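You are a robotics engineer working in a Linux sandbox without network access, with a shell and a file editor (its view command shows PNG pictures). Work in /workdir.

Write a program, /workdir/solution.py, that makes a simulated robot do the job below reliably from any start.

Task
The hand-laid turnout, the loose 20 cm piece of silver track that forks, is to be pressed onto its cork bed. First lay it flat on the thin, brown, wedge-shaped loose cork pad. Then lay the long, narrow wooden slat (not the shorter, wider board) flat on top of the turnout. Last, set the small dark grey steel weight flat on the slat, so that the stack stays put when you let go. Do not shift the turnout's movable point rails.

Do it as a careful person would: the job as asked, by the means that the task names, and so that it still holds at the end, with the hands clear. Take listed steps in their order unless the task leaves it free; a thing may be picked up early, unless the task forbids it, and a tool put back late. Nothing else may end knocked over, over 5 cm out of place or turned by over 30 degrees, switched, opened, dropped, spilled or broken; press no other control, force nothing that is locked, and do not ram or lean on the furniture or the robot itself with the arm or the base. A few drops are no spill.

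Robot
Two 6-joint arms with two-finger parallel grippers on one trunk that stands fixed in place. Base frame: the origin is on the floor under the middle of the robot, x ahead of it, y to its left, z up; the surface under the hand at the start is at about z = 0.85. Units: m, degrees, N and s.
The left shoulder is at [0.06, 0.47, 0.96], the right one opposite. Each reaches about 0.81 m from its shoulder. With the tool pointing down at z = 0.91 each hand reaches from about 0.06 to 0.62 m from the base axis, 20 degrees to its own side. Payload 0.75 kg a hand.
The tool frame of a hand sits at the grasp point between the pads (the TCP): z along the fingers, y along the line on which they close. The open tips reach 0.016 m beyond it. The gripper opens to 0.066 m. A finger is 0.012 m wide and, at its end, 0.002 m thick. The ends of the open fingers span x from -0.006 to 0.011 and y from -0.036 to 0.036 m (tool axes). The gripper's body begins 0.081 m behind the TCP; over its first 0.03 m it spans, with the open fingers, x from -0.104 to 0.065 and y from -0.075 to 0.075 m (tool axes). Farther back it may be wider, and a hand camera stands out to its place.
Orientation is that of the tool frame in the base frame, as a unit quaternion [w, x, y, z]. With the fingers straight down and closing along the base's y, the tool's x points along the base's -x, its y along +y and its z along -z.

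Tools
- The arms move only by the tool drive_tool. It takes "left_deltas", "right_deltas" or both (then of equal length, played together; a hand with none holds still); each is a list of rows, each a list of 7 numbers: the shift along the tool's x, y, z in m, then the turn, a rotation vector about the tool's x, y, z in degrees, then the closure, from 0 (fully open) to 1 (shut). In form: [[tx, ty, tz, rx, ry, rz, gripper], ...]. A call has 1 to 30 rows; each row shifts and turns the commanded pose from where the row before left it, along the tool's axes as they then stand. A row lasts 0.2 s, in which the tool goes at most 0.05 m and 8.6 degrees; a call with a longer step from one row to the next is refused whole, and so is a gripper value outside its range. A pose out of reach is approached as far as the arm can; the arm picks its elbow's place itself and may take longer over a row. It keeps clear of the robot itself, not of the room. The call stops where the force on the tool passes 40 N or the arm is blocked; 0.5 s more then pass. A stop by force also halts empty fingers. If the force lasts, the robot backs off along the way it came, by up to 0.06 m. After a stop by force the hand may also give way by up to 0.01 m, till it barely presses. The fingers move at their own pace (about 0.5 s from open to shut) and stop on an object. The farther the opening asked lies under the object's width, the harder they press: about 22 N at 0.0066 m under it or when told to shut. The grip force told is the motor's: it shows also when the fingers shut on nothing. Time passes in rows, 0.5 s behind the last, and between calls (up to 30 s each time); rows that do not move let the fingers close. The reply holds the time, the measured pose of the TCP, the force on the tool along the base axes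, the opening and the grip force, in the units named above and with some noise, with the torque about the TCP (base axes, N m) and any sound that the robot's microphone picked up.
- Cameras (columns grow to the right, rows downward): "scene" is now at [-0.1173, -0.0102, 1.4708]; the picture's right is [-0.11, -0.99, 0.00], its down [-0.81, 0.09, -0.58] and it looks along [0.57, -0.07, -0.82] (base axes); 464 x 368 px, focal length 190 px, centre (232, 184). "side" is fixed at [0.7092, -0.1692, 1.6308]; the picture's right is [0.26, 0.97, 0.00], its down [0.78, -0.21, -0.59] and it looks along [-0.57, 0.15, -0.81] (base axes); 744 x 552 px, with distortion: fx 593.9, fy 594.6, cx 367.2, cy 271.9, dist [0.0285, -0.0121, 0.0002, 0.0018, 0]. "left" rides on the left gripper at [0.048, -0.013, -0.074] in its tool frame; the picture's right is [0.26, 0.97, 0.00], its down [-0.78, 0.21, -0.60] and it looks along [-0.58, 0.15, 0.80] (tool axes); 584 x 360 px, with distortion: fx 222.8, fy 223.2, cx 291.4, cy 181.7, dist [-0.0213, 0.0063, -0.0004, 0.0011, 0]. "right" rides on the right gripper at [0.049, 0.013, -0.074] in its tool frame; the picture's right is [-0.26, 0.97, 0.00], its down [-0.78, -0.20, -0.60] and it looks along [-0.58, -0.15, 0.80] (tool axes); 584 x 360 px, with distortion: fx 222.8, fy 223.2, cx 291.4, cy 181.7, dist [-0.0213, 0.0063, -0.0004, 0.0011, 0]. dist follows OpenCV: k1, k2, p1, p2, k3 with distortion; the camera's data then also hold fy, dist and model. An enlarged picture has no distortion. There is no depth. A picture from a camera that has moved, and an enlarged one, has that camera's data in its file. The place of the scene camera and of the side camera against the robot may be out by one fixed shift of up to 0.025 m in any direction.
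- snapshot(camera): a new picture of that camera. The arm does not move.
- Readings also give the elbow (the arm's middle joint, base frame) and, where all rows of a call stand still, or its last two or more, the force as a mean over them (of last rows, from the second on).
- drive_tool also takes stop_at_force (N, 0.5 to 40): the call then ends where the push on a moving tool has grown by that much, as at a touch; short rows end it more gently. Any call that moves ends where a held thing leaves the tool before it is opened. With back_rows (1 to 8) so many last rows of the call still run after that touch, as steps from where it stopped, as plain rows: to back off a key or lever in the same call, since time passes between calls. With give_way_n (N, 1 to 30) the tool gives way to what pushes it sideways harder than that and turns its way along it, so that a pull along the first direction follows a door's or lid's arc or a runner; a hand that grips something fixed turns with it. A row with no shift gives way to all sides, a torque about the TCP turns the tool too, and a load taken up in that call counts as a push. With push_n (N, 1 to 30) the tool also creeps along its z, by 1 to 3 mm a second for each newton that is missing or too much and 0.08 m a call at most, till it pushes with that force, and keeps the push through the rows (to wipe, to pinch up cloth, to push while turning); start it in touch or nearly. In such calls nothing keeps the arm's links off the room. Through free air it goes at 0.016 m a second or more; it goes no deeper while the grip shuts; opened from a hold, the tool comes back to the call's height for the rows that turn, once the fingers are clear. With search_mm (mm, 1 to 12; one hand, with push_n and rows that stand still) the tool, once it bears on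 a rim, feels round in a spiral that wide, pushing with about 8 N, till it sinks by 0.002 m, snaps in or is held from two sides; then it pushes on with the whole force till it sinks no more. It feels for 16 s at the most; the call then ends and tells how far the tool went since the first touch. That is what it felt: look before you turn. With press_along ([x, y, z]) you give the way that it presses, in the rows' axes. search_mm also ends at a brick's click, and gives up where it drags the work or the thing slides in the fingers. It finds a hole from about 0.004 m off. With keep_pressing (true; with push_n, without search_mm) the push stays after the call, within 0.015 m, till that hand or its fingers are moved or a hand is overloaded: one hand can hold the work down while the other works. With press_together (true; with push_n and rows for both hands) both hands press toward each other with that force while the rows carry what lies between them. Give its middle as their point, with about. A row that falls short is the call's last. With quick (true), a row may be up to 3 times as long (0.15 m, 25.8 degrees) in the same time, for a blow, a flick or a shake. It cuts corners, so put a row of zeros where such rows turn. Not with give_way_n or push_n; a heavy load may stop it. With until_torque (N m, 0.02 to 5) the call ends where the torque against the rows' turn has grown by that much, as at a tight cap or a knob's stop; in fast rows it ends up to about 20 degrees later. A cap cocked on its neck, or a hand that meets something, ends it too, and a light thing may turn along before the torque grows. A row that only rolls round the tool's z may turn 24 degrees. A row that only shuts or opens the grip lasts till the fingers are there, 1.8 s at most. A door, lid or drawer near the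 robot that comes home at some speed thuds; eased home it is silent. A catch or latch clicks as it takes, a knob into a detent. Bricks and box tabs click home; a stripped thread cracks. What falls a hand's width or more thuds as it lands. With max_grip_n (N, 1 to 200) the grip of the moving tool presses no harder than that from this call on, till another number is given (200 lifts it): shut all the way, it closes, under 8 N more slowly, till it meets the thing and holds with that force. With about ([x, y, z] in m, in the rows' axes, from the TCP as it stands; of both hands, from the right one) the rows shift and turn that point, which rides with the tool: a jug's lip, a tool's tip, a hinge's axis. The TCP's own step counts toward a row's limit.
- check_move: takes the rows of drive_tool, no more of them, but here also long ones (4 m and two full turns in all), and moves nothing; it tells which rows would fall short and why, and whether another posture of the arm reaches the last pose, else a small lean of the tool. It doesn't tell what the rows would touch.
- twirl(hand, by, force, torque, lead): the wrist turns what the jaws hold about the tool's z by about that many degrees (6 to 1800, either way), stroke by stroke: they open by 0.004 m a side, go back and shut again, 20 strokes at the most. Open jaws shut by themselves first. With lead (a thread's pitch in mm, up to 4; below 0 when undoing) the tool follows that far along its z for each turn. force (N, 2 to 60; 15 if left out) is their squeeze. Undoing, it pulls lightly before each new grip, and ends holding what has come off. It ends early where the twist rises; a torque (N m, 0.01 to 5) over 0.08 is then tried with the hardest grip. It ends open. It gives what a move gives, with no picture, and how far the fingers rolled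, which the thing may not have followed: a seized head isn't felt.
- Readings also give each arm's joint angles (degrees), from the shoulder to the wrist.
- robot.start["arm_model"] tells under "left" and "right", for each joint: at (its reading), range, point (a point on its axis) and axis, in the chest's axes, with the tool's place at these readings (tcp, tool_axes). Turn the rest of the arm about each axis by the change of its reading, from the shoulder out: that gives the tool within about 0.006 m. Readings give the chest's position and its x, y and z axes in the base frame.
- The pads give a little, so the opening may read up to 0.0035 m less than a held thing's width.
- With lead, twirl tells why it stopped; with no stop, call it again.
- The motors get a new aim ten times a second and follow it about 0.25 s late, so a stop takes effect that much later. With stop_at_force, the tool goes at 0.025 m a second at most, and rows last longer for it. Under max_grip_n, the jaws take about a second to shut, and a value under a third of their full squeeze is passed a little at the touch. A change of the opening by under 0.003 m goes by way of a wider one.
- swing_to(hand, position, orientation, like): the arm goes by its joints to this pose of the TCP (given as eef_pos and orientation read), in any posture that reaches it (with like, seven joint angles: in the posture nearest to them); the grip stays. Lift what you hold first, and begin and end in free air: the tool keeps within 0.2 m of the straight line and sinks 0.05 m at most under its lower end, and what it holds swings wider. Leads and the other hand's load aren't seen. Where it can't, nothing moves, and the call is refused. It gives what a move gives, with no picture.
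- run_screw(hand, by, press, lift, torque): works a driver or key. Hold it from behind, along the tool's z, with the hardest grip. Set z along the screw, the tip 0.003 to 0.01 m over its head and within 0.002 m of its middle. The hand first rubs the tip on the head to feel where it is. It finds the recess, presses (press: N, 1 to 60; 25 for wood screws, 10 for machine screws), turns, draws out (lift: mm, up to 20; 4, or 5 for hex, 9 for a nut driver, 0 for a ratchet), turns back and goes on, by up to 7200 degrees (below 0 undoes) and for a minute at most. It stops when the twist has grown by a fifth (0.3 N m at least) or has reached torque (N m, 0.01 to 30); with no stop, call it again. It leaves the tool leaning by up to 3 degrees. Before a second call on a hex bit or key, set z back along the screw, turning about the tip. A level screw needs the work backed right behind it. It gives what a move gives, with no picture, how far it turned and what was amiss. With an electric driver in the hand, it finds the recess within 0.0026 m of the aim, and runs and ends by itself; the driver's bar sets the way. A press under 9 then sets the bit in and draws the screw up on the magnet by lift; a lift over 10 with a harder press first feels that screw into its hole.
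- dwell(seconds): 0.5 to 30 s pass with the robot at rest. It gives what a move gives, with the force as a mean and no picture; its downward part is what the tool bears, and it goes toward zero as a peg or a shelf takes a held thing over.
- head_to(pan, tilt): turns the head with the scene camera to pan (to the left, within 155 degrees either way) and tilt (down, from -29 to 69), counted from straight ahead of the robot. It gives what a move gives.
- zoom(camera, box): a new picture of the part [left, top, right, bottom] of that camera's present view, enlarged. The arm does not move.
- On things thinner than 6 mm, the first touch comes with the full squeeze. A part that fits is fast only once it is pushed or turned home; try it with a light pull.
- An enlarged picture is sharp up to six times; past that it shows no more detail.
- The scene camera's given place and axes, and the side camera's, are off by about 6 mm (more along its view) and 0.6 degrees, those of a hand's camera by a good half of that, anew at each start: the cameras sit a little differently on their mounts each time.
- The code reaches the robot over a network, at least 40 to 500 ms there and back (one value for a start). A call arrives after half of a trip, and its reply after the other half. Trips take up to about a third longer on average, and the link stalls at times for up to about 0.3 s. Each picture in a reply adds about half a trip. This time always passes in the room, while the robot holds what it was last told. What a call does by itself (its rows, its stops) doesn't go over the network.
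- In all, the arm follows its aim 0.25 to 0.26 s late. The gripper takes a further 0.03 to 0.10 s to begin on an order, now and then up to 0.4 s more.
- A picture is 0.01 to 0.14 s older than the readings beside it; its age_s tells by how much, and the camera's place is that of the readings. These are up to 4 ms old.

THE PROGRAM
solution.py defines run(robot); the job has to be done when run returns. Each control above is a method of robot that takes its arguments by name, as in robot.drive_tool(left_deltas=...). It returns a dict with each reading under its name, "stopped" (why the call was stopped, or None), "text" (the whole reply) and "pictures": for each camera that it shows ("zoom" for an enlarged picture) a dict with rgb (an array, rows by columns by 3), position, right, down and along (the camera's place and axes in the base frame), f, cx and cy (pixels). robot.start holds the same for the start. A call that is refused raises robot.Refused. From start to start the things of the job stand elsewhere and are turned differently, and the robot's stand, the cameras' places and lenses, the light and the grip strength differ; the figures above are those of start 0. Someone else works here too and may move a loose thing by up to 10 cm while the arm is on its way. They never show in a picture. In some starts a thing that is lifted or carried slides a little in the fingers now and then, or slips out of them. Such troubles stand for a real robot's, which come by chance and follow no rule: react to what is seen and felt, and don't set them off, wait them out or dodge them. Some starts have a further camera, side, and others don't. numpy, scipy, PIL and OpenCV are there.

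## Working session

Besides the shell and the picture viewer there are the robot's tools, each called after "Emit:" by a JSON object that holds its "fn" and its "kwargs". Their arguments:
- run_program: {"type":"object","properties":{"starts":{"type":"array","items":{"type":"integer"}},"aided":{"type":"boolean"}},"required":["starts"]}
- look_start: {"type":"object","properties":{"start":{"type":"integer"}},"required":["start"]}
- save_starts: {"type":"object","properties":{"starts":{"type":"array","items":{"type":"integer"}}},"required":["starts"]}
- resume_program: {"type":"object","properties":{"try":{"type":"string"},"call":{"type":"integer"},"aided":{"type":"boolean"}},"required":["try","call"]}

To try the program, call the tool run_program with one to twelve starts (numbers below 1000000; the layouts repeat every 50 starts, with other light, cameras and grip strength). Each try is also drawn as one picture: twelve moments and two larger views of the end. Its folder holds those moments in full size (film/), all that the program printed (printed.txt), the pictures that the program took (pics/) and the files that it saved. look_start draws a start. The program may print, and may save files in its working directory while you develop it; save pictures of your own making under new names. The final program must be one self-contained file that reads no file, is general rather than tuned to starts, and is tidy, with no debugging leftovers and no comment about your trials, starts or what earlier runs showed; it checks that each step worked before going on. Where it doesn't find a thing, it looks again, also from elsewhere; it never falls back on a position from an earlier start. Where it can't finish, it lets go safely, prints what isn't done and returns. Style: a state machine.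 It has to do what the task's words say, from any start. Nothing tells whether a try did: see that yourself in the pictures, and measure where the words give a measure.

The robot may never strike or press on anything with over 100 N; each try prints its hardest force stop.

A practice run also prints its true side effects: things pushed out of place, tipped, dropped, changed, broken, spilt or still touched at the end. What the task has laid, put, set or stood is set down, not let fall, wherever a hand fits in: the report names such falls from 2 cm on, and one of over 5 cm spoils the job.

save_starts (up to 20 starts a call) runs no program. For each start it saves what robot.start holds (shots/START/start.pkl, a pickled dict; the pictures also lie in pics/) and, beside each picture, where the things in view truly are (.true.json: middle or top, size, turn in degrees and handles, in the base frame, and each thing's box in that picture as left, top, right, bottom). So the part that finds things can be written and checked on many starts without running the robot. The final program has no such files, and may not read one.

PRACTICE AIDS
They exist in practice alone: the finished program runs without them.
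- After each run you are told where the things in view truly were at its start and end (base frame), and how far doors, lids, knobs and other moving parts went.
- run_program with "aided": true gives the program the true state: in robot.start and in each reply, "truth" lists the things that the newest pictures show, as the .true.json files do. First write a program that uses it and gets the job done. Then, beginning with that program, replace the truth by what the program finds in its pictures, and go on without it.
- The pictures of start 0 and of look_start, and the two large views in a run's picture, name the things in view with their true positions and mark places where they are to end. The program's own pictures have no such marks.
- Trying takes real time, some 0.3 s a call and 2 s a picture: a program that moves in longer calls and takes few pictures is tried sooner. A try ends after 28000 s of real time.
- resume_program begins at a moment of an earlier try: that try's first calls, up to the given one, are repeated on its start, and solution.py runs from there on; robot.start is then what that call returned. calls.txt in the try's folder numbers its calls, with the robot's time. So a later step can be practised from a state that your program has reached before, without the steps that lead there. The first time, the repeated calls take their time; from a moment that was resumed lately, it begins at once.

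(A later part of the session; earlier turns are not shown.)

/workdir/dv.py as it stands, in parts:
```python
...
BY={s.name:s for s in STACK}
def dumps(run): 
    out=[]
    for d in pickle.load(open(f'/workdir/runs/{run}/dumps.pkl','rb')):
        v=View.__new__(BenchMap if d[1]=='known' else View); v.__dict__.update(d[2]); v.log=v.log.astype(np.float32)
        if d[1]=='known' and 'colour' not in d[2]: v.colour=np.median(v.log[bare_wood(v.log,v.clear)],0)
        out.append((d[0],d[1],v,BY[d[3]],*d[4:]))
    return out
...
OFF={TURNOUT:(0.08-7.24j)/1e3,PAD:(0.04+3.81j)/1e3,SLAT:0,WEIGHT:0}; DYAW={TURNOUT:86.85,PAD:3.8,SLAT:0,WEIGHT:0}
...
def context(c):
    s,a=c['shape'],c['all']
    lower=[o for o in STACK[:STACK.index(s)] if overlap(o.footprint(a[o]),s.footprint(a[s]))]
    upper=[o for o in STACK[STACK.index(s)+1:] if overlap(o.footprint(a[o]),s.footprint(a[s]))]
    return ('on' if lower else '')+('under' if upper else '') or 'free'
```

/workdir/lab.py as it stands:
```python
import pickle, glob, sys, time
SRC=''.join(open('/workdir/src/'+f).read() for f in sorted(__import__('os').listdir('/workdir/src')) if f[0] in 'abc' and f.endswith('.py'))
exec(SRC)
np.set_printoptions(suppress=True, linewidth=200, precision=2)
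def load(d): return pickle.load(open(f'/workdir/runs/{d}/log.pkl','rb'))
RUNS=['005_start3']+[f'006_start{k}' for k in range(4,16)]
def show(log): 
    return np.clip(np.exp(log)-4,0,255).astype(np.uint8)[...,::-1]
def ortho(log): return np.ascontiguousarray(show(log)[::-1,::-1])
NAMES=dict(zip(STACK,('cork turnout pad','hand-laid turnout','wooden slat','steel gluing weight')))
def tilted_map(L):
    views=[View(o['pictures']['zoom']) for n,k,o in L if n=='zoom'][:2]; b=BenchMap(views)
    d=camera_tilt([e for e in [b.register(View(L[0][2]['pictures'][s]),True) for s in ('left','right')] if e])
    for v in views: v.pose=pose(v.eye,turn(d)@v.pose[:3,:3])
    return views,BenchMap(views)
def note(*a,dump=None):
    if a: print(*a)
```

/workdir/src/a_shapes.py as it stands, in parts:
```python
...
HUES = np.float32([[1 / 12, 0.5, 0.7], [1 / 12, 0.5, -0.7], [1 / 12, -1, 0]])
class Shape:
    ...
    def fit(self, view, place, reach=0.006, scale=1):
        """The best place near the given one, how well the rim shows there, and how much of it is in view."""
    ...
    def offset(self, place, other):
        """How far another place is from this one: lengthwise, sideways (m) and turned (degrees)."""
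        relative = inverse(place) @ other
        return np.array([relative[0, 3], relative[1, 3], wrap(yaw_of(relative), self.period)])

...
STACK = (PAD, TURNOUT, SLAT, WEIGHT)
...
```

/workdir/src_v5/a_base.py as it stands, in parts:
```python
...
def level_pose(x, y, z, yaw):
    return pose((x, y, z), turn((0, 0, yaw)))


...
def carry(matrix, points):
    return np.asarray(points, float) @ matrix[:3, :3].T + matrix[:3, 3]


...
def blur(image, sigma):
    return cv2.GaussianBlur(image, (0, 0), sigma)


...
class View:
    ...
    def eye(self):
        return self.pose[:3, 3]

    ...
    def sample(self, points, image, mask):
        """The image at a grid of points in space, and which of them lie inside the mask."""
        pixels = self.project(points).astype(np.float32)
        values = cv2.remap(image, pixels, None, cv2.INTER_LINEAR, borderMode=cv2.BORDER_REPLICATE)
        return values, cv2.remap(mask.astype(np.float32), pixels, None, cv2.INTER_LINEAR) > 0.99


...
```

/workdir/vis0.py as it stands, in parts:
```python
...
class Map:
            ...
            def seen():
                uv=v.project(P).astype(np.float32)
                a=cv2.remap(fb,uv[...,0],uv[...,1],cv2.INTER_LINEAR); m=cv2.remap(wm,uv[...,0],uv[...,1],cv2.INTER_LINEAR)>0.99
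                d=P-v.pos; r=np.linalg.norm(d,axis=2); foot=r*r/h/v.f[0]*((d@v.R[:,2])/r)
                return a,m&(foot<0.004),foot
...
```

View /workdir/v/a.png

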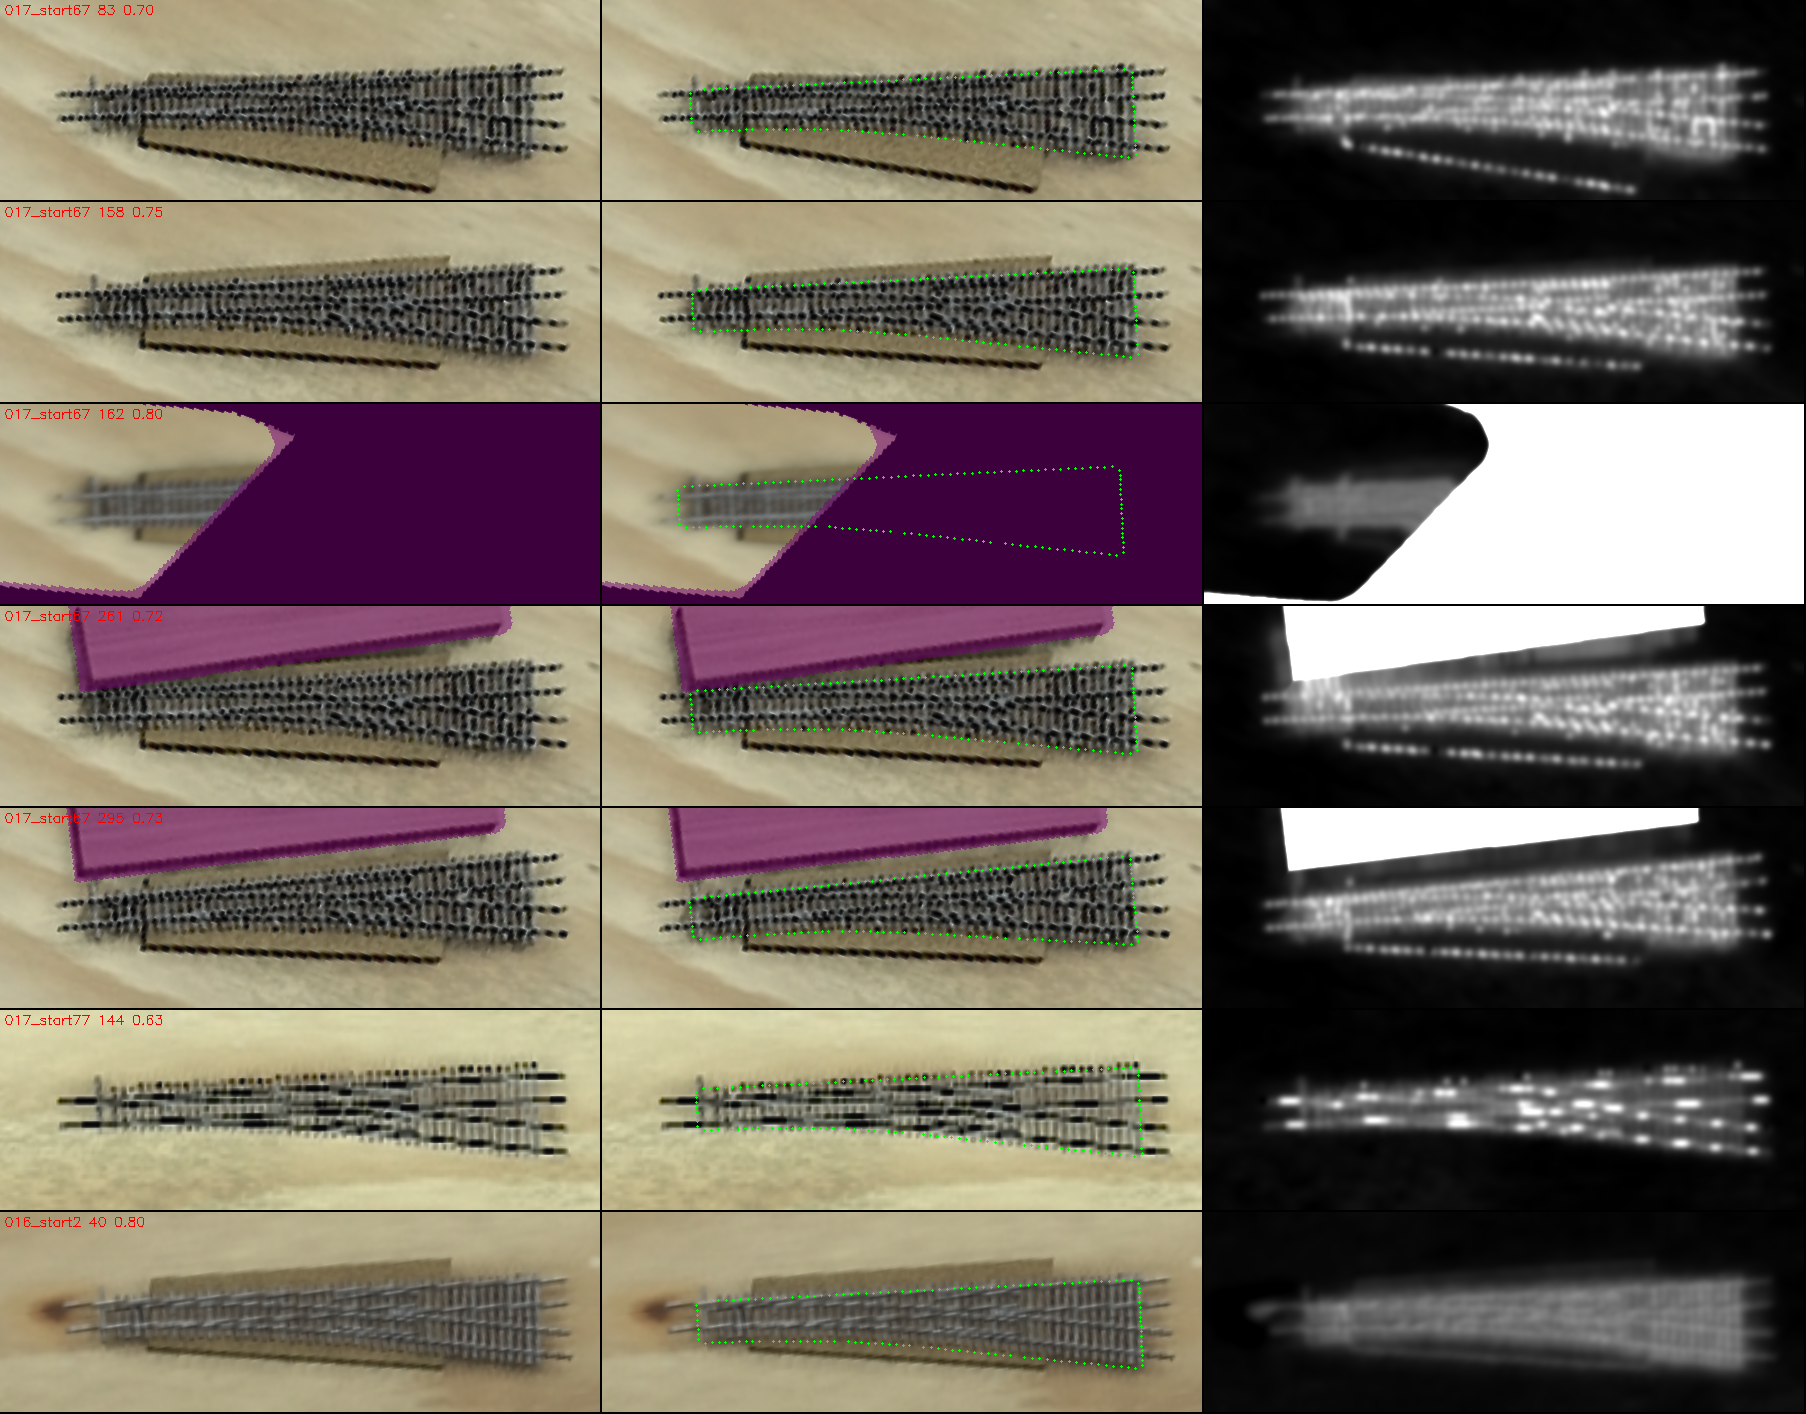

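```bash
cd /workdir; cat > t56.py <<'E'
from dv import *
import re,os,copy
def truth_places(run):
    L=load(run); first={}; on=False
    for l in open(f'runs/{run}/trace.txt'):
        on|='survey' in l
        m=re.search(r'find (.*?) \(array\(\[(.*?)\]\), (?:np.float64\()?(-?[\d.]+)',l)
        if on and m and m[1] not in first: x,y,_=map(float,m[2].split(',')); first[m[1]]=(x+1j*y)/1e3+OFF[BY[m[1]]]*np.exp(1j*np.radians(float(m[3])))
    tr={t['name']:t for t in L[0][2]['truth']}
    m=np.array([first[s.name] for s in STACK]); t=np.array([complex(*tr[NAMES[s]]['centre'][:2]) for s in STACK])
    k=np.linalg.lstsq(np.stack([t,np.ones(4)],1),m,rcond=None)[0]
    state=[]; cur={}
    for n,kk,o in L:
        for t in o.get('truth') or []:
            for s in STACK:
                if t['name']==NAMES[s]:
                    yaw=t['yaw']+DYAW[s]+np.angle(k[0],deg=True); p=k[0]*complex(*t['centre'][:2])+k[1]-OFF[s]*np.exp(1j*np.radians(yaw))
                    cur[s]=level_pose(p.real,p.imag,t['centre'][2]-s.height/2,yaw)
        state.append(dict(cur))
    return state
VAR={'base':lambda l:l,'b.7':lambda l:np.log(blur(np.exp(l),.7)),'b1':lambda l:np.log(blur(np.exp(l),1.0)),'b1.3':lambda l:np.log(blur(np.exp(l),1.3))}
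def one(run):
    S=truth_places(run); out=[]; seen=set()
    for d in dumps(run):
        if d[1]!='known': continue
        v,s=d[2:4]
        if v.eye[2]<1.3: continue
        a=S[d[0]]; key=(s.name,tuple(np.round(a[s][:2,3],3)),context(dict(shape=s,all=a)))
        if key in seen: continue
        seen.add(key); r={}
        for n,f in VAR.items():
            w=copy.copy(v); w.log=f(v.log)
            p,sc,sh=s.fit(w,a[s]); ins=np.outer((0.2,0.5,0.8),s.rim)
            col,se=w.sample(carry(p@s.face,np.stack([ins.real,ins.imag,0*ins.real],-1)),blur(w.log,1),w.clear)
            r[n]=(sc-0.15*(1-sh),sh,*((np.median(col[se],0)-w.colour)@HUES if se.sum()>=10 else s.tint),*(s.offset(a[s],p)*(1e3,1e3,1)))
        out.append((run,d[0],s.name,key[2],r))
    return out
if __name__=='__main__':
    from multiprocessing import Pool
    cv2.setNumThreads(1)
    runs=[d[5:] for d in sorted(sum([glob.glob(f'runs/{r}_start*') for r in ('013','015','016','017')],[]))]
    with Pool(2) as p: R=sum(p.map(one,runs),[])
    pickle.dump(R,open('known.pkl','wb'))
E
time python3 t56.py; cat > t57.py <<'E'
from dv import *
R=pickle.load(open('known.pkl','rb'))
for s in STACK:
    for ctx in ('free','on','under','onunder'):
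        X=[r for r in R if r[2]==s.name and r[3]==ctx]
        if not X: continue
        print(s.name,ctx,len(X))
        for n in X[0][4]:
            a=np.array([r[4][n] for r in X]); off=np.linalg.norm(a[:,2:5]-s.tint,axis=1)
            print('   %5s score'%n,np.percentile(a[:,0],[0,5,50]).round(2),'tint',np.median(a[:,2:5],0).round(3).tolist(),'off',np.percentile(off,[50,95,100]).round(3).tolist(),'err',a[:,5:].mean(0).round(1),a[:,5:].std(0).round(1))
E
python3 t57.py
```

```text
cork pad free 42
    base score [0.82 0.83 0.87] tint [-0.09, 0.128, 0.033] off [0.009, 0.027, 0.03] err [ 0.  -0.   0.1] [0.7 0.9 0.3]
     b.7 score [0.79 0.8  0.85] tint [-0.089, 0.128, 0.034] off [0.009, 0.027, 0.03] err [0.  0.  0.1] [0.7 0.9 0.3]
      b1 score [0.77 0.78 0.84] tint [-0.089, 0.127, 0.034] off [0.009, 0.027, 0.029] err [0.  0.1 0.1] [0.8 0.8 0.3]
    b1.3 score [0.72 0.76 0.83] tint [-0.089, 0.128, 0.034] off [0.009, 0.026, 0.03] err [-0.1  0.   0.2] [0.9 0.8 0.5]
cork pad under 61
    base score [0.1  0.15 0.7 ] tint [-0.102, 0.12, 0.032] off [0.025, 0.263, 0.286] err [-0.9  0.2  0. ] [2.5 2.4 1.7]
     b.7 score [0.12 0.18 0.7 ] tint [-0.112, 0.12, 0.032] off [0.034, 0.267, 0.287] err [-0.5  0.2  0. ] [2.5 2.5 1.8]
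      b1 score [0.13 0.2  0.73] tint [-0.119, 0.12, 0.032] off [0.036, 0.28, 0.287] err [-0.3  0.3 -0.2] [2.5 2.5 1.5]
    b1.3 score [0.15 0.23 0.74] tint [-0.12, 0.12, 0.029] off [0.041, 0.275, 0.287] err [-0.2  0.2 -0.2] [2.5 2.6 1.6]
turnout free 64
    base score [0.61 0.75 0.84] tint [-0.104, -0.16, -0.031] off [0.028, 0.081, 0.092] err [-0.7 -0.   0.1] [1.  0.5 0.2]
     b.7 score [0.67 0.76 0.85] tint [-0.099, -0.168, -0.031] off [0.025, 0.054, 0.066] err [-0.7 -0.   0.1] [0.9 0.5 0.2]
      b1 score [0.71 0.77 0.85] tint [-0.097, -0.167, -0.03] off [0.025, 0.052, 0.055] err [-0.8 -0.   0.2] [0.4 0.4 0.2]
    b1.3 score [0.73 0.77 0.85] tint [-0.097, -0.169, -0.031] off [0.025, 0.049, 0.062] err [-0.8 -0.   0.2] [0.4 0.4 0.2]
turnout on 46
    base score [0.67 0.69 0.78] tint [-0.158, -0.149, -0.025] off [0.055, 0.135, 0.141] err [-0.4 -0.3  0.1] [1.4 1.3 0.4]
     b.7 score [0.72 0.75 0.8 ] tint [-0.15, -0.153, -0.026] off [0.049, 0.099, 0.107] err [-0.3 -0.3  0.1] [1.1 1.2 0.4]
      b1 score [0.74 0.76 0.8 ] tint [-0.148, -0.158, -0.026] off [0.045, 0.094, 0.101] err [-0.2 -0.3  0.1] [1.1 1.1 0.4]
    b1.3 score [0.76 0.77 0.81] tint [-0.147, -0.163, -0.026] off [0.044, 0.092, 0.097] err [-0.2 -0.2  0.1] [1.1 1.  0.4]
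turnout onunder 49
    base score [0.35 0.41 0.57] tint [-0.232, 0.108, 0.028] off [0.294, 0.417, 0.476] err [ 0.3 -0.3  0.9] [2.  6.9 2. ]
     b.7 score [0.36 0.41 0.58] tint [-0.227, 0.109, 0.026] off [0.301, 0.399, 0.449] err [ 0.2 -0.4  0.7] [2.1 7.  2.2]
      b1 score [0.37 0.41 0.58] tint [-0.225, 0.112, 0.026] off [0.289, 0.382, 0.409] err [ 0.2 -0.4  0.7] [2.  7.  2.2]
    b1.3 score [0.36 0.42 0.59] tint [-0.223, 0.105, 0.025] off [0.294, 0.37, 0.41] err [ 0.4 -0.3  0.8] [1.8 7.1 2.2]
slat free 91
    base score [0.74 0.79 0.85] tint [-0.035, 0.089, -0.001] off [0.005, 0.009, 0.013] err [-0.  -0.2  0.1] [0.9 1.  0.3]
     b.7 score [0.72 0.79 0.85] tint [-0.035, 0.089, -0.001] off [0.005, 0.01, 0.013] err [-0.  -0.2  0.1] [0.9 1.  0.3]
      b1 score [0.71 0.78 0.85] tint [-0.036, 0.089, -0.001] off [0.005, 0.01, 0.014] err [ 0.  -0.2  0.1] [1.  1.1 0.3]
    b1.3 score [0.71 0.77 0.84] tint [-0.036, 0.089, -0.001] off [0.005, 0.011, 0.013] err [ 0.  -0.2  0.1] [1.  1.1 0.3]
slat on 41
    base score [0.72 0.74 0.86] tint [-0.035, 0.089, -0.0] off [0.005, 0.01, 0.015] err [-0.  -0.1  0.1] [1.6 1.  0.4]
     b.7 score [0.73 0.76 0.86] tint [-0.035, 0.09, -0.001] off [0.005, 0.011, 0.015] err [-0.1 -0.2  0.1] [1.6 1.  0.4]
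      b1 score [0.73 0.76 0.86] tint [-0.036, 0.091, -0.0] off [0.005, 0.012, 0.015] err [-0.1 -0.2  0.1] [1.6 1.  0.4]
    b1.3 score [0.73 0.76 0.86] tint [-0.036, 0.09, -0.001] off [0.006, 0.012, 0.015] err [-0.2 -0.2  0.1] [1.5 1.1 0.4]
slat onunder 35
    base score [0.64 0.66 0.76] tint [-0.05, 0.087, 0.003] off [0.018, 0.025, 0.028] err [ 0.1 -0.1  0. ] [0.7 0.9 0.3]
     b.7 score [0.65 0.67 0.75] tint [-0.05, 0.089, 0.003] off [0.018, 0.025, 0.03] err [ 0.1 -0.1  0.1] [0.7 0.9 0.3]
      b1 score [0.64 0.67 0.75] tint [-0.05, 0.087, 0.003] off [0.018, 0.026, 0.03] err [ 0.1 -0.1  0.1] [0.7 0.9 0.3]
    b1.3 score [0.65 0.67 0.75] tint [-0.05, 0.087, 0.003] off [0.018, 0.026, 0.029] err [ 0.1 -0.1  0.1] [0.8 1.  0.3]
weight free 71
    base score [0.84 0.86 0.9 ] tint [-0.048, -0.371, -0.078] off [0.021, 0.046, 0.062] err [-0.2 -0.   0.1] [0.5 0.5 0.3]
     b.7 score [0.86 0.87 0.9 ] tint [-0.048, -0.372, -0.078] off [0.021, 0.046, 0.061] err [-0.2 -0.   0.2] [0.5 0.6 0.3]
      b1 score [0.86 0.87 0.9 ] tint [-0.048, -0.372, -0.078] off [0.021, 0.046, 0.061] err [-0.2  0.   0.2] [0.6 0.6 0.3]
    b1.3 score [0.86 0.87 0.89] tint [-0.048, -0.372, -0.079] off [0.021, 0.047, 0.061] err [-0.3  0.   0.2] [0.6 0.7 0.3]
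weight on 36
    base score [0.85 0.85 0.9 ] tint [-0.104, -0.368, -0.078] off [0.053, 0.075, 0.079] err [0.2 0.5 0.1] [0.9 0.9 0.4]
     b.7 score [0.85 0.87 0.9 ] tint [-0.104, -0.368, -0.078] off [0.054, 0.075, 0.079] err [0.1 0.5 0.1] [0.9 0.9 0.4]
      b1 score [0.84 0.88 0.9 ] tint [-0.104, -0.367, -0.078] off [0.054, 0.075, 0.08] err [0.1 0.5 0.1] [1.  1.  0.3]
    b1.3 score [0.83 0.87 0.9 ] tint [-0.104, -0.367, -0.077] off [0.054, 0.076, 0.081] err [0.1 0.5 0.2] [1.  1.  0.3]
real	2m8.073s
user	3m11.885s
sys	0m27.911s
```

```bash
cd /workdir; ls; wc -l src/*.py; cat build.sh; cat src/a_base.py
```

```text
__pycache__
base0.py
build.sh
det.pkl
dv.py
jl.pkl
jl.py
kin0.py
known.pkl
lab.py
loads.pkl
maps.pkl
pic.py
pics
runs
shots
sm.py
solution.py
src
src_v1
src_v2
src_v3
src_v4
src_v5
start0
survey.py
t1.py
t10.py
t11.py
t12.py
t13.py
t14.py
t15.py
t16.py
t17.py
t18.py
t19.py
t2.py
t20.py
t21.py
t22.py
t23.py
t24.py
t25.py
t26.py
t27.py
t28.py
t29.py
t3.py
t30.py
t31.py
t32.py
t33.py
t34.py
t35.py
t36.py
t37.py
t38.py
t39.py
t4.py
t40.py
t41.py
t42.py
t43.py
t44.py
t45.py
t46.py
t47.py
t48.py
t49.py
t5.py
t50.py
t51.py
t52.py
t53.py
t54.py
t55.py
t56.py
t57.py
t6.py
t7.py
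t8.py
t9.py
tr.py
v
vis0.py
  317 src/a_base.py
  188 src/a_shapes.py
  312 src/b_arm.py
  493 src/c_job.py
   24 src/dev.py
   41 src/x_collect.py
   39 src/x_grasp.py
   21 src/x_ident.py
   42 src/x_inject.py
   28 src/x_pitch.py
 1505 total
cd /workdir/src; cat a_base.py a_shapes.py b_arm.py c_job.py dev.py > ../solution.py; python3 -m py_compile ../solution.py
import copy

import cv2
import numpy as np
from scipy.optimize import least_squares
from scipy.spatial.transform import Rotation

BENCH_Z = 0.85
TIP = np.array([0.003, 0, 0.0157])     # the middle between the fingertips, from the TCP
HAND_LENGTH = 0.2                      # from the wrist to the TCP
FULL_OPENING = 0.066


# ---------------------------------------------------------------- poses (4 x 4 matrices)

def pose(position=(0, 0, 0), rotation=np.eye(3)):
    matrix = np.eye(4)
    matrix[:3, :3], matrix[:3, 3] = rotation, position
    return matrix


def turn(vector):
    """Rotation matrix of a rotation vector in degrees."""
    return cv2.Rodrigues(np.radians(np.array(vector, float)))[0]


def turn_vector(rotation):
    return Rotation.from_matrix(rotation).as_rotvec(degrees=True)


def level_pose(x, y, z, yaw):
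    return pose((x, y, z), turn((0, 0, yaw)))


def yaw_of(matrix):
    return np.degrees(np.arctan2(matrix[1, 0], matrix[0, 0]))


def wrap(angle, period=360):
    return (angle + period / 2) % period - period / 2


def raised(matrix, height):
    return pose((0, 0, height)) @ matrix


def carry(matrix, points):
    return np.asarray(points, float) @ matrix[:3, :3].T + matrix[:3, 3]


def inverse(matrix):
    return np.linalg.inv(matrix)


def gap(a, b):
    """Shift (m) and turn (degrees) that lead from pose a to pose b."""
    return b[:3, 3] - a[:3, 3], turn_vector(b[:3, :3] @ a[:3, :3].T)


def between(a, b, share):
    shift, spin = gap(a, b)
    return pose(a[:3, 3] + share * shift, turn(share * spin) @ a[:3, :3])


FINGERS_DOWN = pose(rotation=np.diag([-1.0, 1.0, -1.0]))


# ---------------------------------------------------------------- pictures

def blur(image, sigma):
    return cv2.GaussianBlur(image, (0, 0), sigma)


def masked_blur(image, mask, sigma):
    mask = np.float32(mask if image.ndim == 2 else np.dstack([mask] * 3))
    return blur(image * mask, sigma) / (blur(mask, sigma) + 1e-4)


def disc(radius):
    return cv2.getStructuringElement(cv2.MORPH_ELLIPSE, (2 * radius + 1, 2 * radius + 1))


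def shrink(mask, radius):
    return cv2.erode(mask.astype(np.uint8), disc(radius)) > 0


def grow(mask, radius):
    return cv2.dilate(mask.astype(np.uint8), disc(radius)) > 0


LATTICE = np.stack(np.meshgrid(*[np.linspace(-1, 1, 11)] * 3), -1).reshape(-1, 3)


def plane_points(frame, xs, ys):
    """A grid in the xy plane of a frame: rows run along x, columns along y."""
    x, y = np.meshgrid(xs, ys, indexing="ij")
    return carry(frame, np.stack([x, y, np.zeros_like(x)], -1))


class View:
    """A picture, as logarithms of its colours, with the camera that took it."""

    def __init__(self, picture):
        self.log = np.log(np.asarray(picture["rgb"], np.float32) + 4)
        axes = np.array([picture["right"], picture["down"], picture["along"]], float).T
        self.pose = pose(picture["position"], Rotation.from_matrix(axes).as_matrix())
        self.focal = np.array([picture["f"], picture.get("fy", picture["f"])], float)
        self.centre = np.array([picture["cx"], picture["cy"]], float) - 0.5
        self.distortion = np.array(picture.get("dist", np.zeros(5)), float)
        self.clear = np.ones(self.log.shape[:2], bool)

    @property
    def eye(self):
        return self.pose[:3, 3]

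    def project(self, points):
        local = carry(inverse(self.pose), points)
        depth = np.maximum(local[..., 2], 1e-3)
        x, y = local[..., 0] / depth, local[..., 1] / depth
        k1, k2, p1, p2, k3 = self.distortion
        r = np.minimum(x * x + y * y, 4)
        gain = 1 + r * (k1 + r * (k2 + r * k3))
        bent = [x * gain + 2 * p1 * x * y + p2 * (r + 2 * x * x),
                y * gain + 2 * p2 * x * y + p1 * (r + 2 * y * y)]
        return np.stack(bent, -1) * self.focal + self.centre

    def covered_by(self, points):
        """The pixels that a convex body with these corners hides."""
        hull = cv2.convexHull(np.round(self.project(points)).astype(np.int32))
        return cv2.fillConvexPoly(np.zeros(self.clear.shape, np.uint8), hull, 1) > 0

    def without(self, points):
        """The same view with a convex body left out."""
        view = copy.copy(self)
        view.clear = self.clear & ~self.covered_by(points)
        return view

    def hide_fingers(self):
        """Leaves out the large dark parts that reach in from the picture's lower edge."""
        light = blur(self.log.mean(2), 1)
        dark = grow(shrink(light < np.percentile(light, 90) - 1.05, 3), 3)
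        labels = cv2.connectedComponents(dark.astype(np.uint8))[1]
        self.clear = ~grow(dark & np.isin(labels, labels[-1]), 2)

    def fit_fingers(self, opening):
        """Moves a hand's camera, placed in the hand's frame, to where the fingers' outline fits; returns how well."""
        edges = []
        for side in (1, -1):
            flare = 0.083 if side * self.eye[1] > 0 else 0.21
            outline = np.array([[(-1.3 - 30 * flare, 0, -14), (-1.3 - 3 * flare, 0, 13)], [(0.4, 0, 16), (5.6, 0, 16)],
                                [(9.5, 2, 13), (13.3, 8, -4)]])
            edges += list(((outline / 1000 + (0, opening / 2, 0)) * (1, side, 1))[:, ::side])
        rim = np.array([np.linspace(*edge, 7) for edge in edges])
        along = np.diff(self.project(np.array(edges)), axis=1)
        outward = along[..., ::-1] * (1, -1) / np.linalg.norm(along, axis=2, keepdims=True)
        for span, sigma in ((0.011, 3), (0.003, 1.5), (0.0008, 1.2)):
            light = blur(np.exp(self.log).mean(2), sigma)
            steps = np.stack([cv2.Sobel(light, -1, 1, 0), cv2.Sobel(light, -1, 0, 1)], -1)
            strongest = cv2.dilate(np.linalg.norm(steps, axis=2), disc(int(2 * sigma)))
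            steps /= np.hypot(strongest, 3 / sigma * cv2.erode(light, disc(int(3 * sigma))))[..., None]
            pixels = self.project(rim.reshape(-1, 3) - span * LATTICE[:, None]).astype(np.float32)
            found = cv2.remap(steps, pixels, None, cv2.INTER_LINEAR).reshape(-1, *rim.shape[:2], 2)
            support = (found * outward).sum(3).mean((1, 2))
            self.pose = pose(span * LATTICE[support.argmax()]) @ self.pose
        return support.max()

    def sample(self, points, image, mask):
        """The image at a grid of points in space, and which of them lie inside the mask."""
        pixels = self.project(points).astype(np.float32)
        values = cv2.remap(image, pixels, None, cv2.INTER_LINEAR, borderMode=cv2.BORDER_REPLICATE)
        return values, cv2.remap(mask.astype(np.float32), pixels, None, cv2.INTER_LINEAR) > 0.99


def bare_wood(log, valid):
    """Pixels that have the colour of the bench top and lie on no sharp edge."""
    log = blur(log, 0.8)
    light, warmth = log.mean(2), log[..., 0] - log[..., 2]
    top = np.percentile(light[valid], 85)
    usual = np.median(warmth[valid & (light > top - 0.3)])
    slope = np.hypot(cv2.Sobel(light, -1, 1, 0), cv2.Sobel(light, -1, 0, 1)) / 8
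    wood = valid & (light > top - 0.7) & (warmth > usual - 0.22) & (warmth < usual + 0.3)
    return shrink(wood & (slope < 0.05), 2)


def grain(grey, mask, sigma):
    """The wood's fine pattern, freed from lighting and contrast."""
    detail = (masked_blur(grey, mask, sigma) - masked_blur(grey, mask, 3 * sigma)) * mask
    return detail / (np.sqrt(masked_blur(detail * detail, mask, 6 * sigma)) + 0.003)


def pose_jacobian(rays, slope_x, slope_y):
    """How a picture laid onto the bench changes as its camera shifts and turns."""
    shift = np.stack([slope_x, slope_y, -(slope_x * rays[:, 0] + slope_y * rays[:, 1]) / rays[:, 2]], 1)
    return np.hstack([shift, np.cross(rays, shift)])


class BenchMap(View):
    """The scene camera's views joined into one that looks straight down, a pixel to a millimetre.

    The grain of the bench top in it tells where a hand's camera truly is.
    """

    XS = np.arange(0.12, 0.70, 0.001)
    YS = np.arange(-0.50, 0.52, 0.001)

    def __init__(self, views):
        eye = views[0].eye
        self.points = plane_points(pose((0, 0, BENCH_Z)), self.XS, self.YS)
        total, weights = 0, 0
        for view in views:
            colours, seen = view.sample(self.points, view.log, view.clear)
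            weight = cv2.distanceTransform(seen.astype(np.uint8), cv2.DIST_L2, 3) ** 2
            total, weights = total + colours * weight[..., None], weights + weight
        super().__init__({"rgb": np.exp(total / (weights[..., None] + 1e-6)) - 4, "position": eye,
                          "right": (0, 1, 0), "down": (1, 0, 0), "along": (0, 0, -1),
                          "f": 1000 * (eye[2] - BENCH_Z), "cx": 1000 * (eye[1] - self.YS[0]) + 0.5,
                          "cy": 1000 * (eye[0] - self.XS[0]) + 0.5})
        self.clear = weights > 0
        self.wood = bare_wood(self.log, self.clear)
        self.grey = self.log.mean(2)
        self.colour = np.median(self.log[self.wood], 0)
        bright = shrink(blur(self.grey, 1.5) > self.colour.mean() - 0.3, 5)
        _, labels, stats, _ = cv2.connectedComponentsWithStats(bright.astype(np.uint8))
        largest = cv2.findNonZero((labels == 1 + stats[1:, cv2.CC_STAT_AREA].argmax()).astype(np.uint8))
        self.clear &= grow(cv2.fillConvexPoly(np.zeros(labels.shape, np.uint8), cv2.convexHull(largest), 1), 5)
        self.wood &= self.clear

    def distance_to(self, mask):
        """A function that tells how far places (complex) are from the marked part of the map."""
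        distance = cv2.distanceTransform((~mask).astype(np.uint8), cv2.DIST_L2, 3) / 1000

        def look_up(places):
            rows = np.clip((1000 * (places.real - self.XS[0])).astype(int), 0, len(self.XS) - 1)
            columns = np.clip((1000 * (places.imag - self.YS[0])).astype(int), 0, len(self.YS) - 1)
            return distance[rows, columns]
        return look_up

    def _window(self, view, cell):
        """Points, grey values and wood mask of the map under a camera, in cells of `cell` mm."""
        height = view.eye[2] - BENCH_Z
        middle = view.eye - 0.6 * height * view.pose[:3, 2] / view.pose[2, 2]
        reach = min(0.3, 1.7 * height)
        spans = []
        for axis, centre in zip((self.XS, self.YS), middle):
            first, last = np.searchsorted(axis, (centre - reach, centre + reach))
            spans.append(slice(first, last - (last - first) % cell))
        parts = [layer[tuple(spans)].astype(np.float32) for layer in (self.points, self.grey, self.wood)]
        points, grey, wood = [cv2.resize(part, None, fx=1 / cell, fy=1 / cell, interpolation=cv2.INTER_AREA)
                              for part in parts]
        return points, grey, wood > 0.99

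    @staticmethod
    def _lay(view, grey, wood, points):
        """A hand's picture laid onto the bench, without the parts that are too far off to be sharp."""
        values, valid = view.sample(points, grey, wood)
        rays = points - view.eye
        footprint = np.linalg.norm(rays, axis=2) * (rays @ view.pose[:3, 2]) / -rays[..., 2] / view.focal[0]
        return values, valid & (footprint < 0.004)

    def _search(self, view, grey, wood):
        """Moves the view to where its grain fits best, within 6 cm and 6 degrees."""
        cell, margin = 3, 20
        points, map_grey, map_wood = self._window(view, cell)
        pattern = np.pad(grain(map_grey, map_wood, 1.5), margin)
        start, best = view.pose, (-1, view.pose)
        for yaw in (-6, -3, 0, 3, 6):
            view.pose = pose(start[:3, 3], turn((0, 0, yaw)) @ start[:3, :3])
            values, valid = self._lay(view, blur(grey, 1), wood, points)
            patch = grain(values, valid, 1.5)
            energy = cv2.matchTemplate(pattern ** 2, valid.astype(np.float32), cv2.TM_CCORR)
            score = cv2.matchTemplate(pattern, patch, cv2.TM_CCORR) / np.sqrt((energy + 10) * ((patch ** 2).sum() + 10))
            row, column = np.unravel_index(score.argmax(), score.shape)
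            if score.max() > best[0]:
                best = score.max(), pose(np.array([row - margin, column - margin, 0]) * cell / 1000) @ view.pose
        view.pose = best[1]

    def register(self, view, search=False):
        """Corrects the view's pose by the grain.

        Returns the normal equations of the last step, or None if the grain does not match. Their
        unknowns are the camera's shift and turn and the tilt of the camera that made the map.
        """
        grey, wood = view.log.mean(2), bare_wood(view.log, view.clear)
        if search:
            self._search(view, grey, wood)
        for cell, sigma in ((3, 1.3), (2, 1.0), (1, 1.1)):
            points, map_grey, map_wood = self._window(view, cell)
            smooth = blur(grey, max(0.3, 0.27e-3 * cell * view.focal[0] / (view.eye[2] - BENCH_Z)))
            for _ in range(8):
                values, valid = self._lay(view, smooth, wood, points)
                valid &= map_wood
                used = shrink(valid, 1)
                if used.sum() * cell ** 2 < 2000:
                    return None
                seen, known = grain(values, valid, sigma), grain(map_grey, valid, sigma)
                slopes = [cv2.Sobel(seen + known, -1, dx, 1 - dx)[used] / (0.016 * cell) for dx in (0, 1)]
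                jacobian = np.hstack([pose_jacobian(points[used] - view.eye, *slopes),
                                      -pose_jacobian(points[used] - self.eye, *slopes)[:, 3:5]])
                weighted = jacobian / (0.1 + masked_blur((seen - known) ** 2, valid, 4)[used, None])
                matrix, vector = weighted.T @ jacobian, weighted.T @ (seen - known)[used]
                step = 1.5 * np.linalg.solve(matrix[:6, :6], vector[:6])
                if np.abs(step[:3]).max() > 0.25 * (view.eye[2] - BENCH_Z):
                    return None
                view.pose = pose(view.eye + step[:3], turn(np.degrees(step[3:])) @ view.pose[:3, :3])
                if np.abs(step[:3]).max() < 5e-5 * cell and np.abs(step[3:]).max() < 3e-4 * cell:
                    break
        return (matrix, vector) if np.corrcoef(seen[used], known[used])[0, 1] > 0.45 else None


def camera_tilt(equations):
    """The turn of the map's camera that makes the map agree best with several registered views."""
    matrix, vector = np.eye(2) / np.radians(0.2) ** 2, np.zeros(2)
    for full, right in equations:
        coupling = full[6:, :6] @ np.linalg.inv(full[:6, :6])
        matrix += full[6:, 6:] - coupling @ full[:6, 6:]
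        vector += right[6:] - coupling @ right[:6]
    return np.append(np.degrees(np.linalg.solve(matrix, vector)), 0)
```

```bash
cd /workdir; cat src/a_shapes.py
```

```text
# ---------------------------------------------------------------- the things of the job

# From the logarithms of red, green and blue to lightness (which counts little), yellowness and redness.
HUES = np.float32([[1 / 12, 0.5, 0.7], [1 / 12, 0.5, -0.7], [1 / 12, -1, 0]])


class Shape:
    """A flat thing with one straight side, given by its widths (to the left) at stations along it, in mm.

    Its frame lies in the middle of its underside, with x toward the wider end. Its tint is its
    colour against the bench top's, in HUES; its mix of the HUES is higher on it than around it.
    """

    def __init__(self, name, stations, widths, height, tint, tolerance, mix=None, rim_height=None,
                 fringe=0, grips=(0,), overhang=0):
        def midway(station, half):
            """The frame midway between the sides over a stretch of them, and the width there."""
            near, middle, far = np.interp((station - half, station, station + half), stations, widths)
            return level_pose(station / 1000, middle / 2000, 0, np.degrees((far - near) / 4 / half)), abs(middle) / 1000

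        self.name, self.height, self.face = name, height / 1000, pose((0, 0, (rim_height or height) / 1000))
        self.tint, self.tolerance, self.mix = np.array(tint), tolerance, mix
        self.length = (stations[-1] - stations[0] + 2 * overhang) / 1000
        self.period = 180 if widths[0] == widths[-1] else 360
        frame, self.width = midway(0, stations[-1])
        self.holds = [(inverse(frame) @ hold, width) for hold, width in (midway(station, 5) for station in grips)]
        corners = [(stations[0], 0, 0), (stations[-1], 0, 0)] + [(x, y, 0) for x, y in zip(stations, widths)][::-1]
        self.corners = carry(inverse(frame), np.array(corners) / 1000)
        rim, normals = [], []
        outline = self.corners @ (1, 1j, 0)
        for first, side in zip(outline, np.roll(outline, -1) - outline):
            count = int(abs(side) / (0.003 if abs(side.real) > abs(side.imag) else 0.002))
            rim += [first + side * (k + 1) / (count + 1) for k in range(count)]
            normals += [-1j * side / abs(side) * np.sign(widths[0])] * count
        self.normals = np.array(normals)
        self.rim = np.array(rim) - 1j * self.normals.imag * fringe / 1000

    def _shade(self, view, colours, seen, xs, ys):
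        """A value that is higher on the thing than around it: its mix, or else the likeness to its colour."""
        if self.mix:
            return colours @ np.float32(self.mix)
        if isinstance(view, BenchMap):
            own = view.colour @ HUES + self.tint
        else:               # a hand casts shadows, so the colour along the thing's middle line stands in
            core = seen & (np.abs(xs) < 0.42 * self.length)[:, None] & (np.abs(ys) < 0.27 * self.width)
            near = np.exp(-np.abs(xs[:, None] - xs) / 0.004)
            own = (near @ (colours * core[..., None]).sum(1) / (near @ core.sum(1) + 1e-30)[:, None])[:, None]
        return np.float32(0.5 / (1 + np.square((masked_blur(colours, seen, 1) - own) / 0.075).sum(2)))

    def _edges(self, view, frame, xs, ys, sigma):
        """Which way the shade falls off in a plane, as arrows of length 0 to 1, and where that is seen."""
        cell = xs[1] - xs[0]
        pixels = cell * view.focal[0] / np.linalg.norm(view.eye - frame[:3, 3])
        colours, seen = view.sample(plane_points(frame, xs, ys), blur(view.log @ HUES, max(0.3, 0.4 * pixels)),
                                    view.clear)
        shade = masked_blur(self._shade(view, colours, seen, xs, ys), seen, sigma / cell)
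        if self.mix:        # wipes out thin lines, such as a neighbour's shaded side
            shade = cv2.morphologyEx(shade, cv2.MORPH_OPEN, disc(int(0.003 / cell)))
        steps = np.stack([cv2.Sobel(shade, -1, 0, 1), cv2.Sobel(shade, -1, 1, 0)], -1) * -0.31 * sigma / cell
        seen = shrink(seen, int(sigma / cell) + 1)
        steps *= seen[..., None]
        strongest = cv2.dilate(np.linalg.norm(steps, axis=2), disc(int(1.5 * sigma / cell)))
        return np.float32(np.dstack([steps / np.hypot(strongest, 0.07)[..., None], seen]))

    def _matcher(self, view, place, margin):
        """A function that tells how well rims (complex, in the face's plane) show, and how much of each is in view."""
        cell = 0.0005
        xs, ys = [np.arange(-half, half, cell) for half in np.abs(self.corners).max(0)[:2] + margin]
        field = self._edges(view, place @ self.face, xs, ys, 0.0012)

        def match(rims, normals):
            spots = (rims - xs[0] - 1j * ys[0]) / cell
            found = cv2.remap(field, np.float32(spots.imag), np.float32(spots.real), cv2.INTER_LINEAR)
            return ((found[..., 0] + 1j * found[..., 1]) * np.conj(normals)).real.mean(1), found[..., 2].mean(1)
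        return match

    def fit(self, view, place, reach=0.006, scale=1):
        """The best place near the given one, how well the rim shows there, and how much of it is in view."""
        match = self._matcher(view, place, 2 * reach + 0.008)
        steps, best = LATTICE * (1, 1, 2 / self.length), np.zeros(3)
        for span in (reach, reach / 4, reach / 16):
            tries = best + span * steps
            spin = np.exp(1j * tries[:, 2:])
            support, share = match(scale * self.rim * spin + tries[:, :1] + 1j * tries[:, 1:2], self.normals * spin)
            index = (support - 0.01 * np.square(tries * (1, 1, self.length / 2) / reach).sum(1)).argmax()
            best = tries[index]
        found = place @ level_pose(*best[:2], 0, np.degrees(best[2]))
        return found, support[index] / max(share[index], 0.1), share[index]

    def fit_in_fingers(self, view, place):
        """The place of a bevelled, dark thing that may have slid along and down between the fingers."""
        view = copy.copy(view)
        view.clear = np.ones_like(view.clear)
        eye = carry(inverse(place @ self.face), view.eye)
        foot = eye @ (1, 1j, 0)
        along, down = np.mgrid[-0.018:0.018:0.0005, -0.003:0.017:0.00025].reshape(2, -1, 1)
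        rims = foot + (0.97 * self.rim + along - foot) * eye[2] / (eye[2] + down)
        support, _ = self._matcher(view, place, 0.025)(rims, self.normals)
        best = support.argmax()
        note('   in fingers %.1f %.1f %.2f' % (1e3 * along[best, 0], 1e3 * down[best, 0], support[best]))
        return place @ pose((along[best, 0], 0, -down[best, 0])) if support[best] > 0.55 else place

    def _candidates(self, bench, count=4):
        """The likeliest places on the bench, whichever way the thing is turned."""
        cell = 0.0025
        xs, ys = np.arange(0.14, 0.68, cell), np.arange(-0.46, 0.48, cell)
        margin = int(self.length / 2 / cell) + 4
        field = self._edges(bench, raised(self.face, BENCH_Z), xs, ys, cell)
        along, across = np.pad(field[..., 0], margin), np.pad(field[..., 1], margin)
        best, yaws = np.zeros((2, len(xs), len(ys)), np.float32)
        for yaw in np.arange(0, self.period, 0.7 / self.length):
            spin, score = np.exp(1j * np.radians(yaw)), np.zeros_like(best)
            for point, normal in zip(self.rim[::2] * spin / cell, self.normals[::2] * spin):
                row, column = round(point.real) + margin, round(point.imag) + margin
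                window = np.s_[row:row + len(xs), column:column + len(ys)]
                score += cv2.addWeighted(along[window], normal.real, across[window], normal.imag, 0)
            yaws[score > best], best = yaw, np.maximum(best, score)
        places = []
        for _ in range(count):
            row, column = np.unravel_index(best.argmax(), best.shape)
            places += [level_pose(xs[row], ys[column], BENCH_Z, yaws[row, column] + flip)
                       for flip in range(0, self.period, 180)]
            cv2.circle(best, (int(column), int(row)), int(0.03 / cell), 0, -1)
        return places

    def _off_colour(self, bench, place):
        """How far the colour within the rim is from the thing's own."""
        inside = np.outer((0.2, 0.5, 0.8), self.rim)
        points = carry(place @ self.face, np.stack([inside.real, inside.imag, 0 * inside.real], -1))
        colours, seen = bench.sample(points, blur(bench.log, 1), bench.clear)
        if seen.sum() < 10:
            return 0
        return np.linalg.norm((np.median(colours[seen], 0) - bench.colour) @ HUES - self.tint)

    def find(self, bench, guesses):
        """The best place on a map that has the thing's outline and colour, or None."""
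        best, top = None, 0.66
        for guess in guesses + self._candidates(bench):
            place, score, share = self.fit(bench, guess)
            score -= 0.15 * (1 - share)
            if score > top and share > 0.2 and self._off_colour(bench, place) < self.tolerance:
                best, top = place, score
        note('   find', self.name, None if best is None else (best[:3, 3] * 1e3, round(yaw_of(best), 1)), '%.2f' % top)
        return best

    def apparent_size(self, bench):
        """How large the thing looks on a map, against its true size; None if it is not found."""
        place = self.find(bench, [])
        if place is not None:
            return max(np.arange(0.94, 1.062, 0.0025), key=lambda scale: self.fit(bench, place, 0.004, scale)[1])

    def offset(self, place, other):
        """How far another place is from this one: lengthwise, sideways (m) and turned (degrees)."""
        relative = inverse(place) @ other
        return np.array([relative[0, 3], relative[1, 3], wrap(yaw_of(relative), self.period)])

    def footprint(self, place, margin=0.0):
        """The corners of the convex area that the thing covers, with a margin around it."""
        half = np.abs(self.corners[:, 0]).max()
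        corners = self.corners * (self.length / 2 / half, 1, 0)
        return carry(place, corners + margin * np.sign(corners))

    def body(self, place, margin):
        footprint = self.footprint(place, margin)
        return np.vstack([footprint, footprint + place[:3, 2] * self.height])


PAD = Shape("cork pad", (-59.5, 59.5), (27.5, 43.5), 3, tint=(-0.088, 0.12, 0.032), tolerance=0.045)
TURNOUT = Shape("turnout", (-87, -60, -30, 0, 40, 90), (-17.5, -18, -19.5, -23.2, -29.3, -36.8), 3,
                tint=(-0.11, -0.16, -0.028), tolerance=0.13, mix=(-1.8, -0.85, 0), rim_height=1.8,
                fringe=0.5, grips=(-37, -47), overhang=13)
SLAT = Shape("slat", (-84, 84), (32, 32), 4, tint=(-0.033, 0.087, 0), tolerance=0.035,
             grips=(0, -15, 15, -30, 30, -50, 50))
WEIGHT = Shape("weight", (-25, 25), (25, 25), 20, tint=(-0.058, -0.38, -0.078), tolerance=0.09, mix=(0, -1, 0))
STACK = (PAD, TURNOUT, SLAT, WEIGHT)


def below(shape):
    """The thing that this one is to lie on."""
    return STACK[STACK.index(shape) - 1]


def overlap(first, second):
    """Whether two footprints overlap."""
    hulls = [cv2.convexHull(np.float32(1000 * corners[:, :2])) for corners in (first, second)]
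    return cv2.intersectConvexConvex(*hulls)[0] > 1
```

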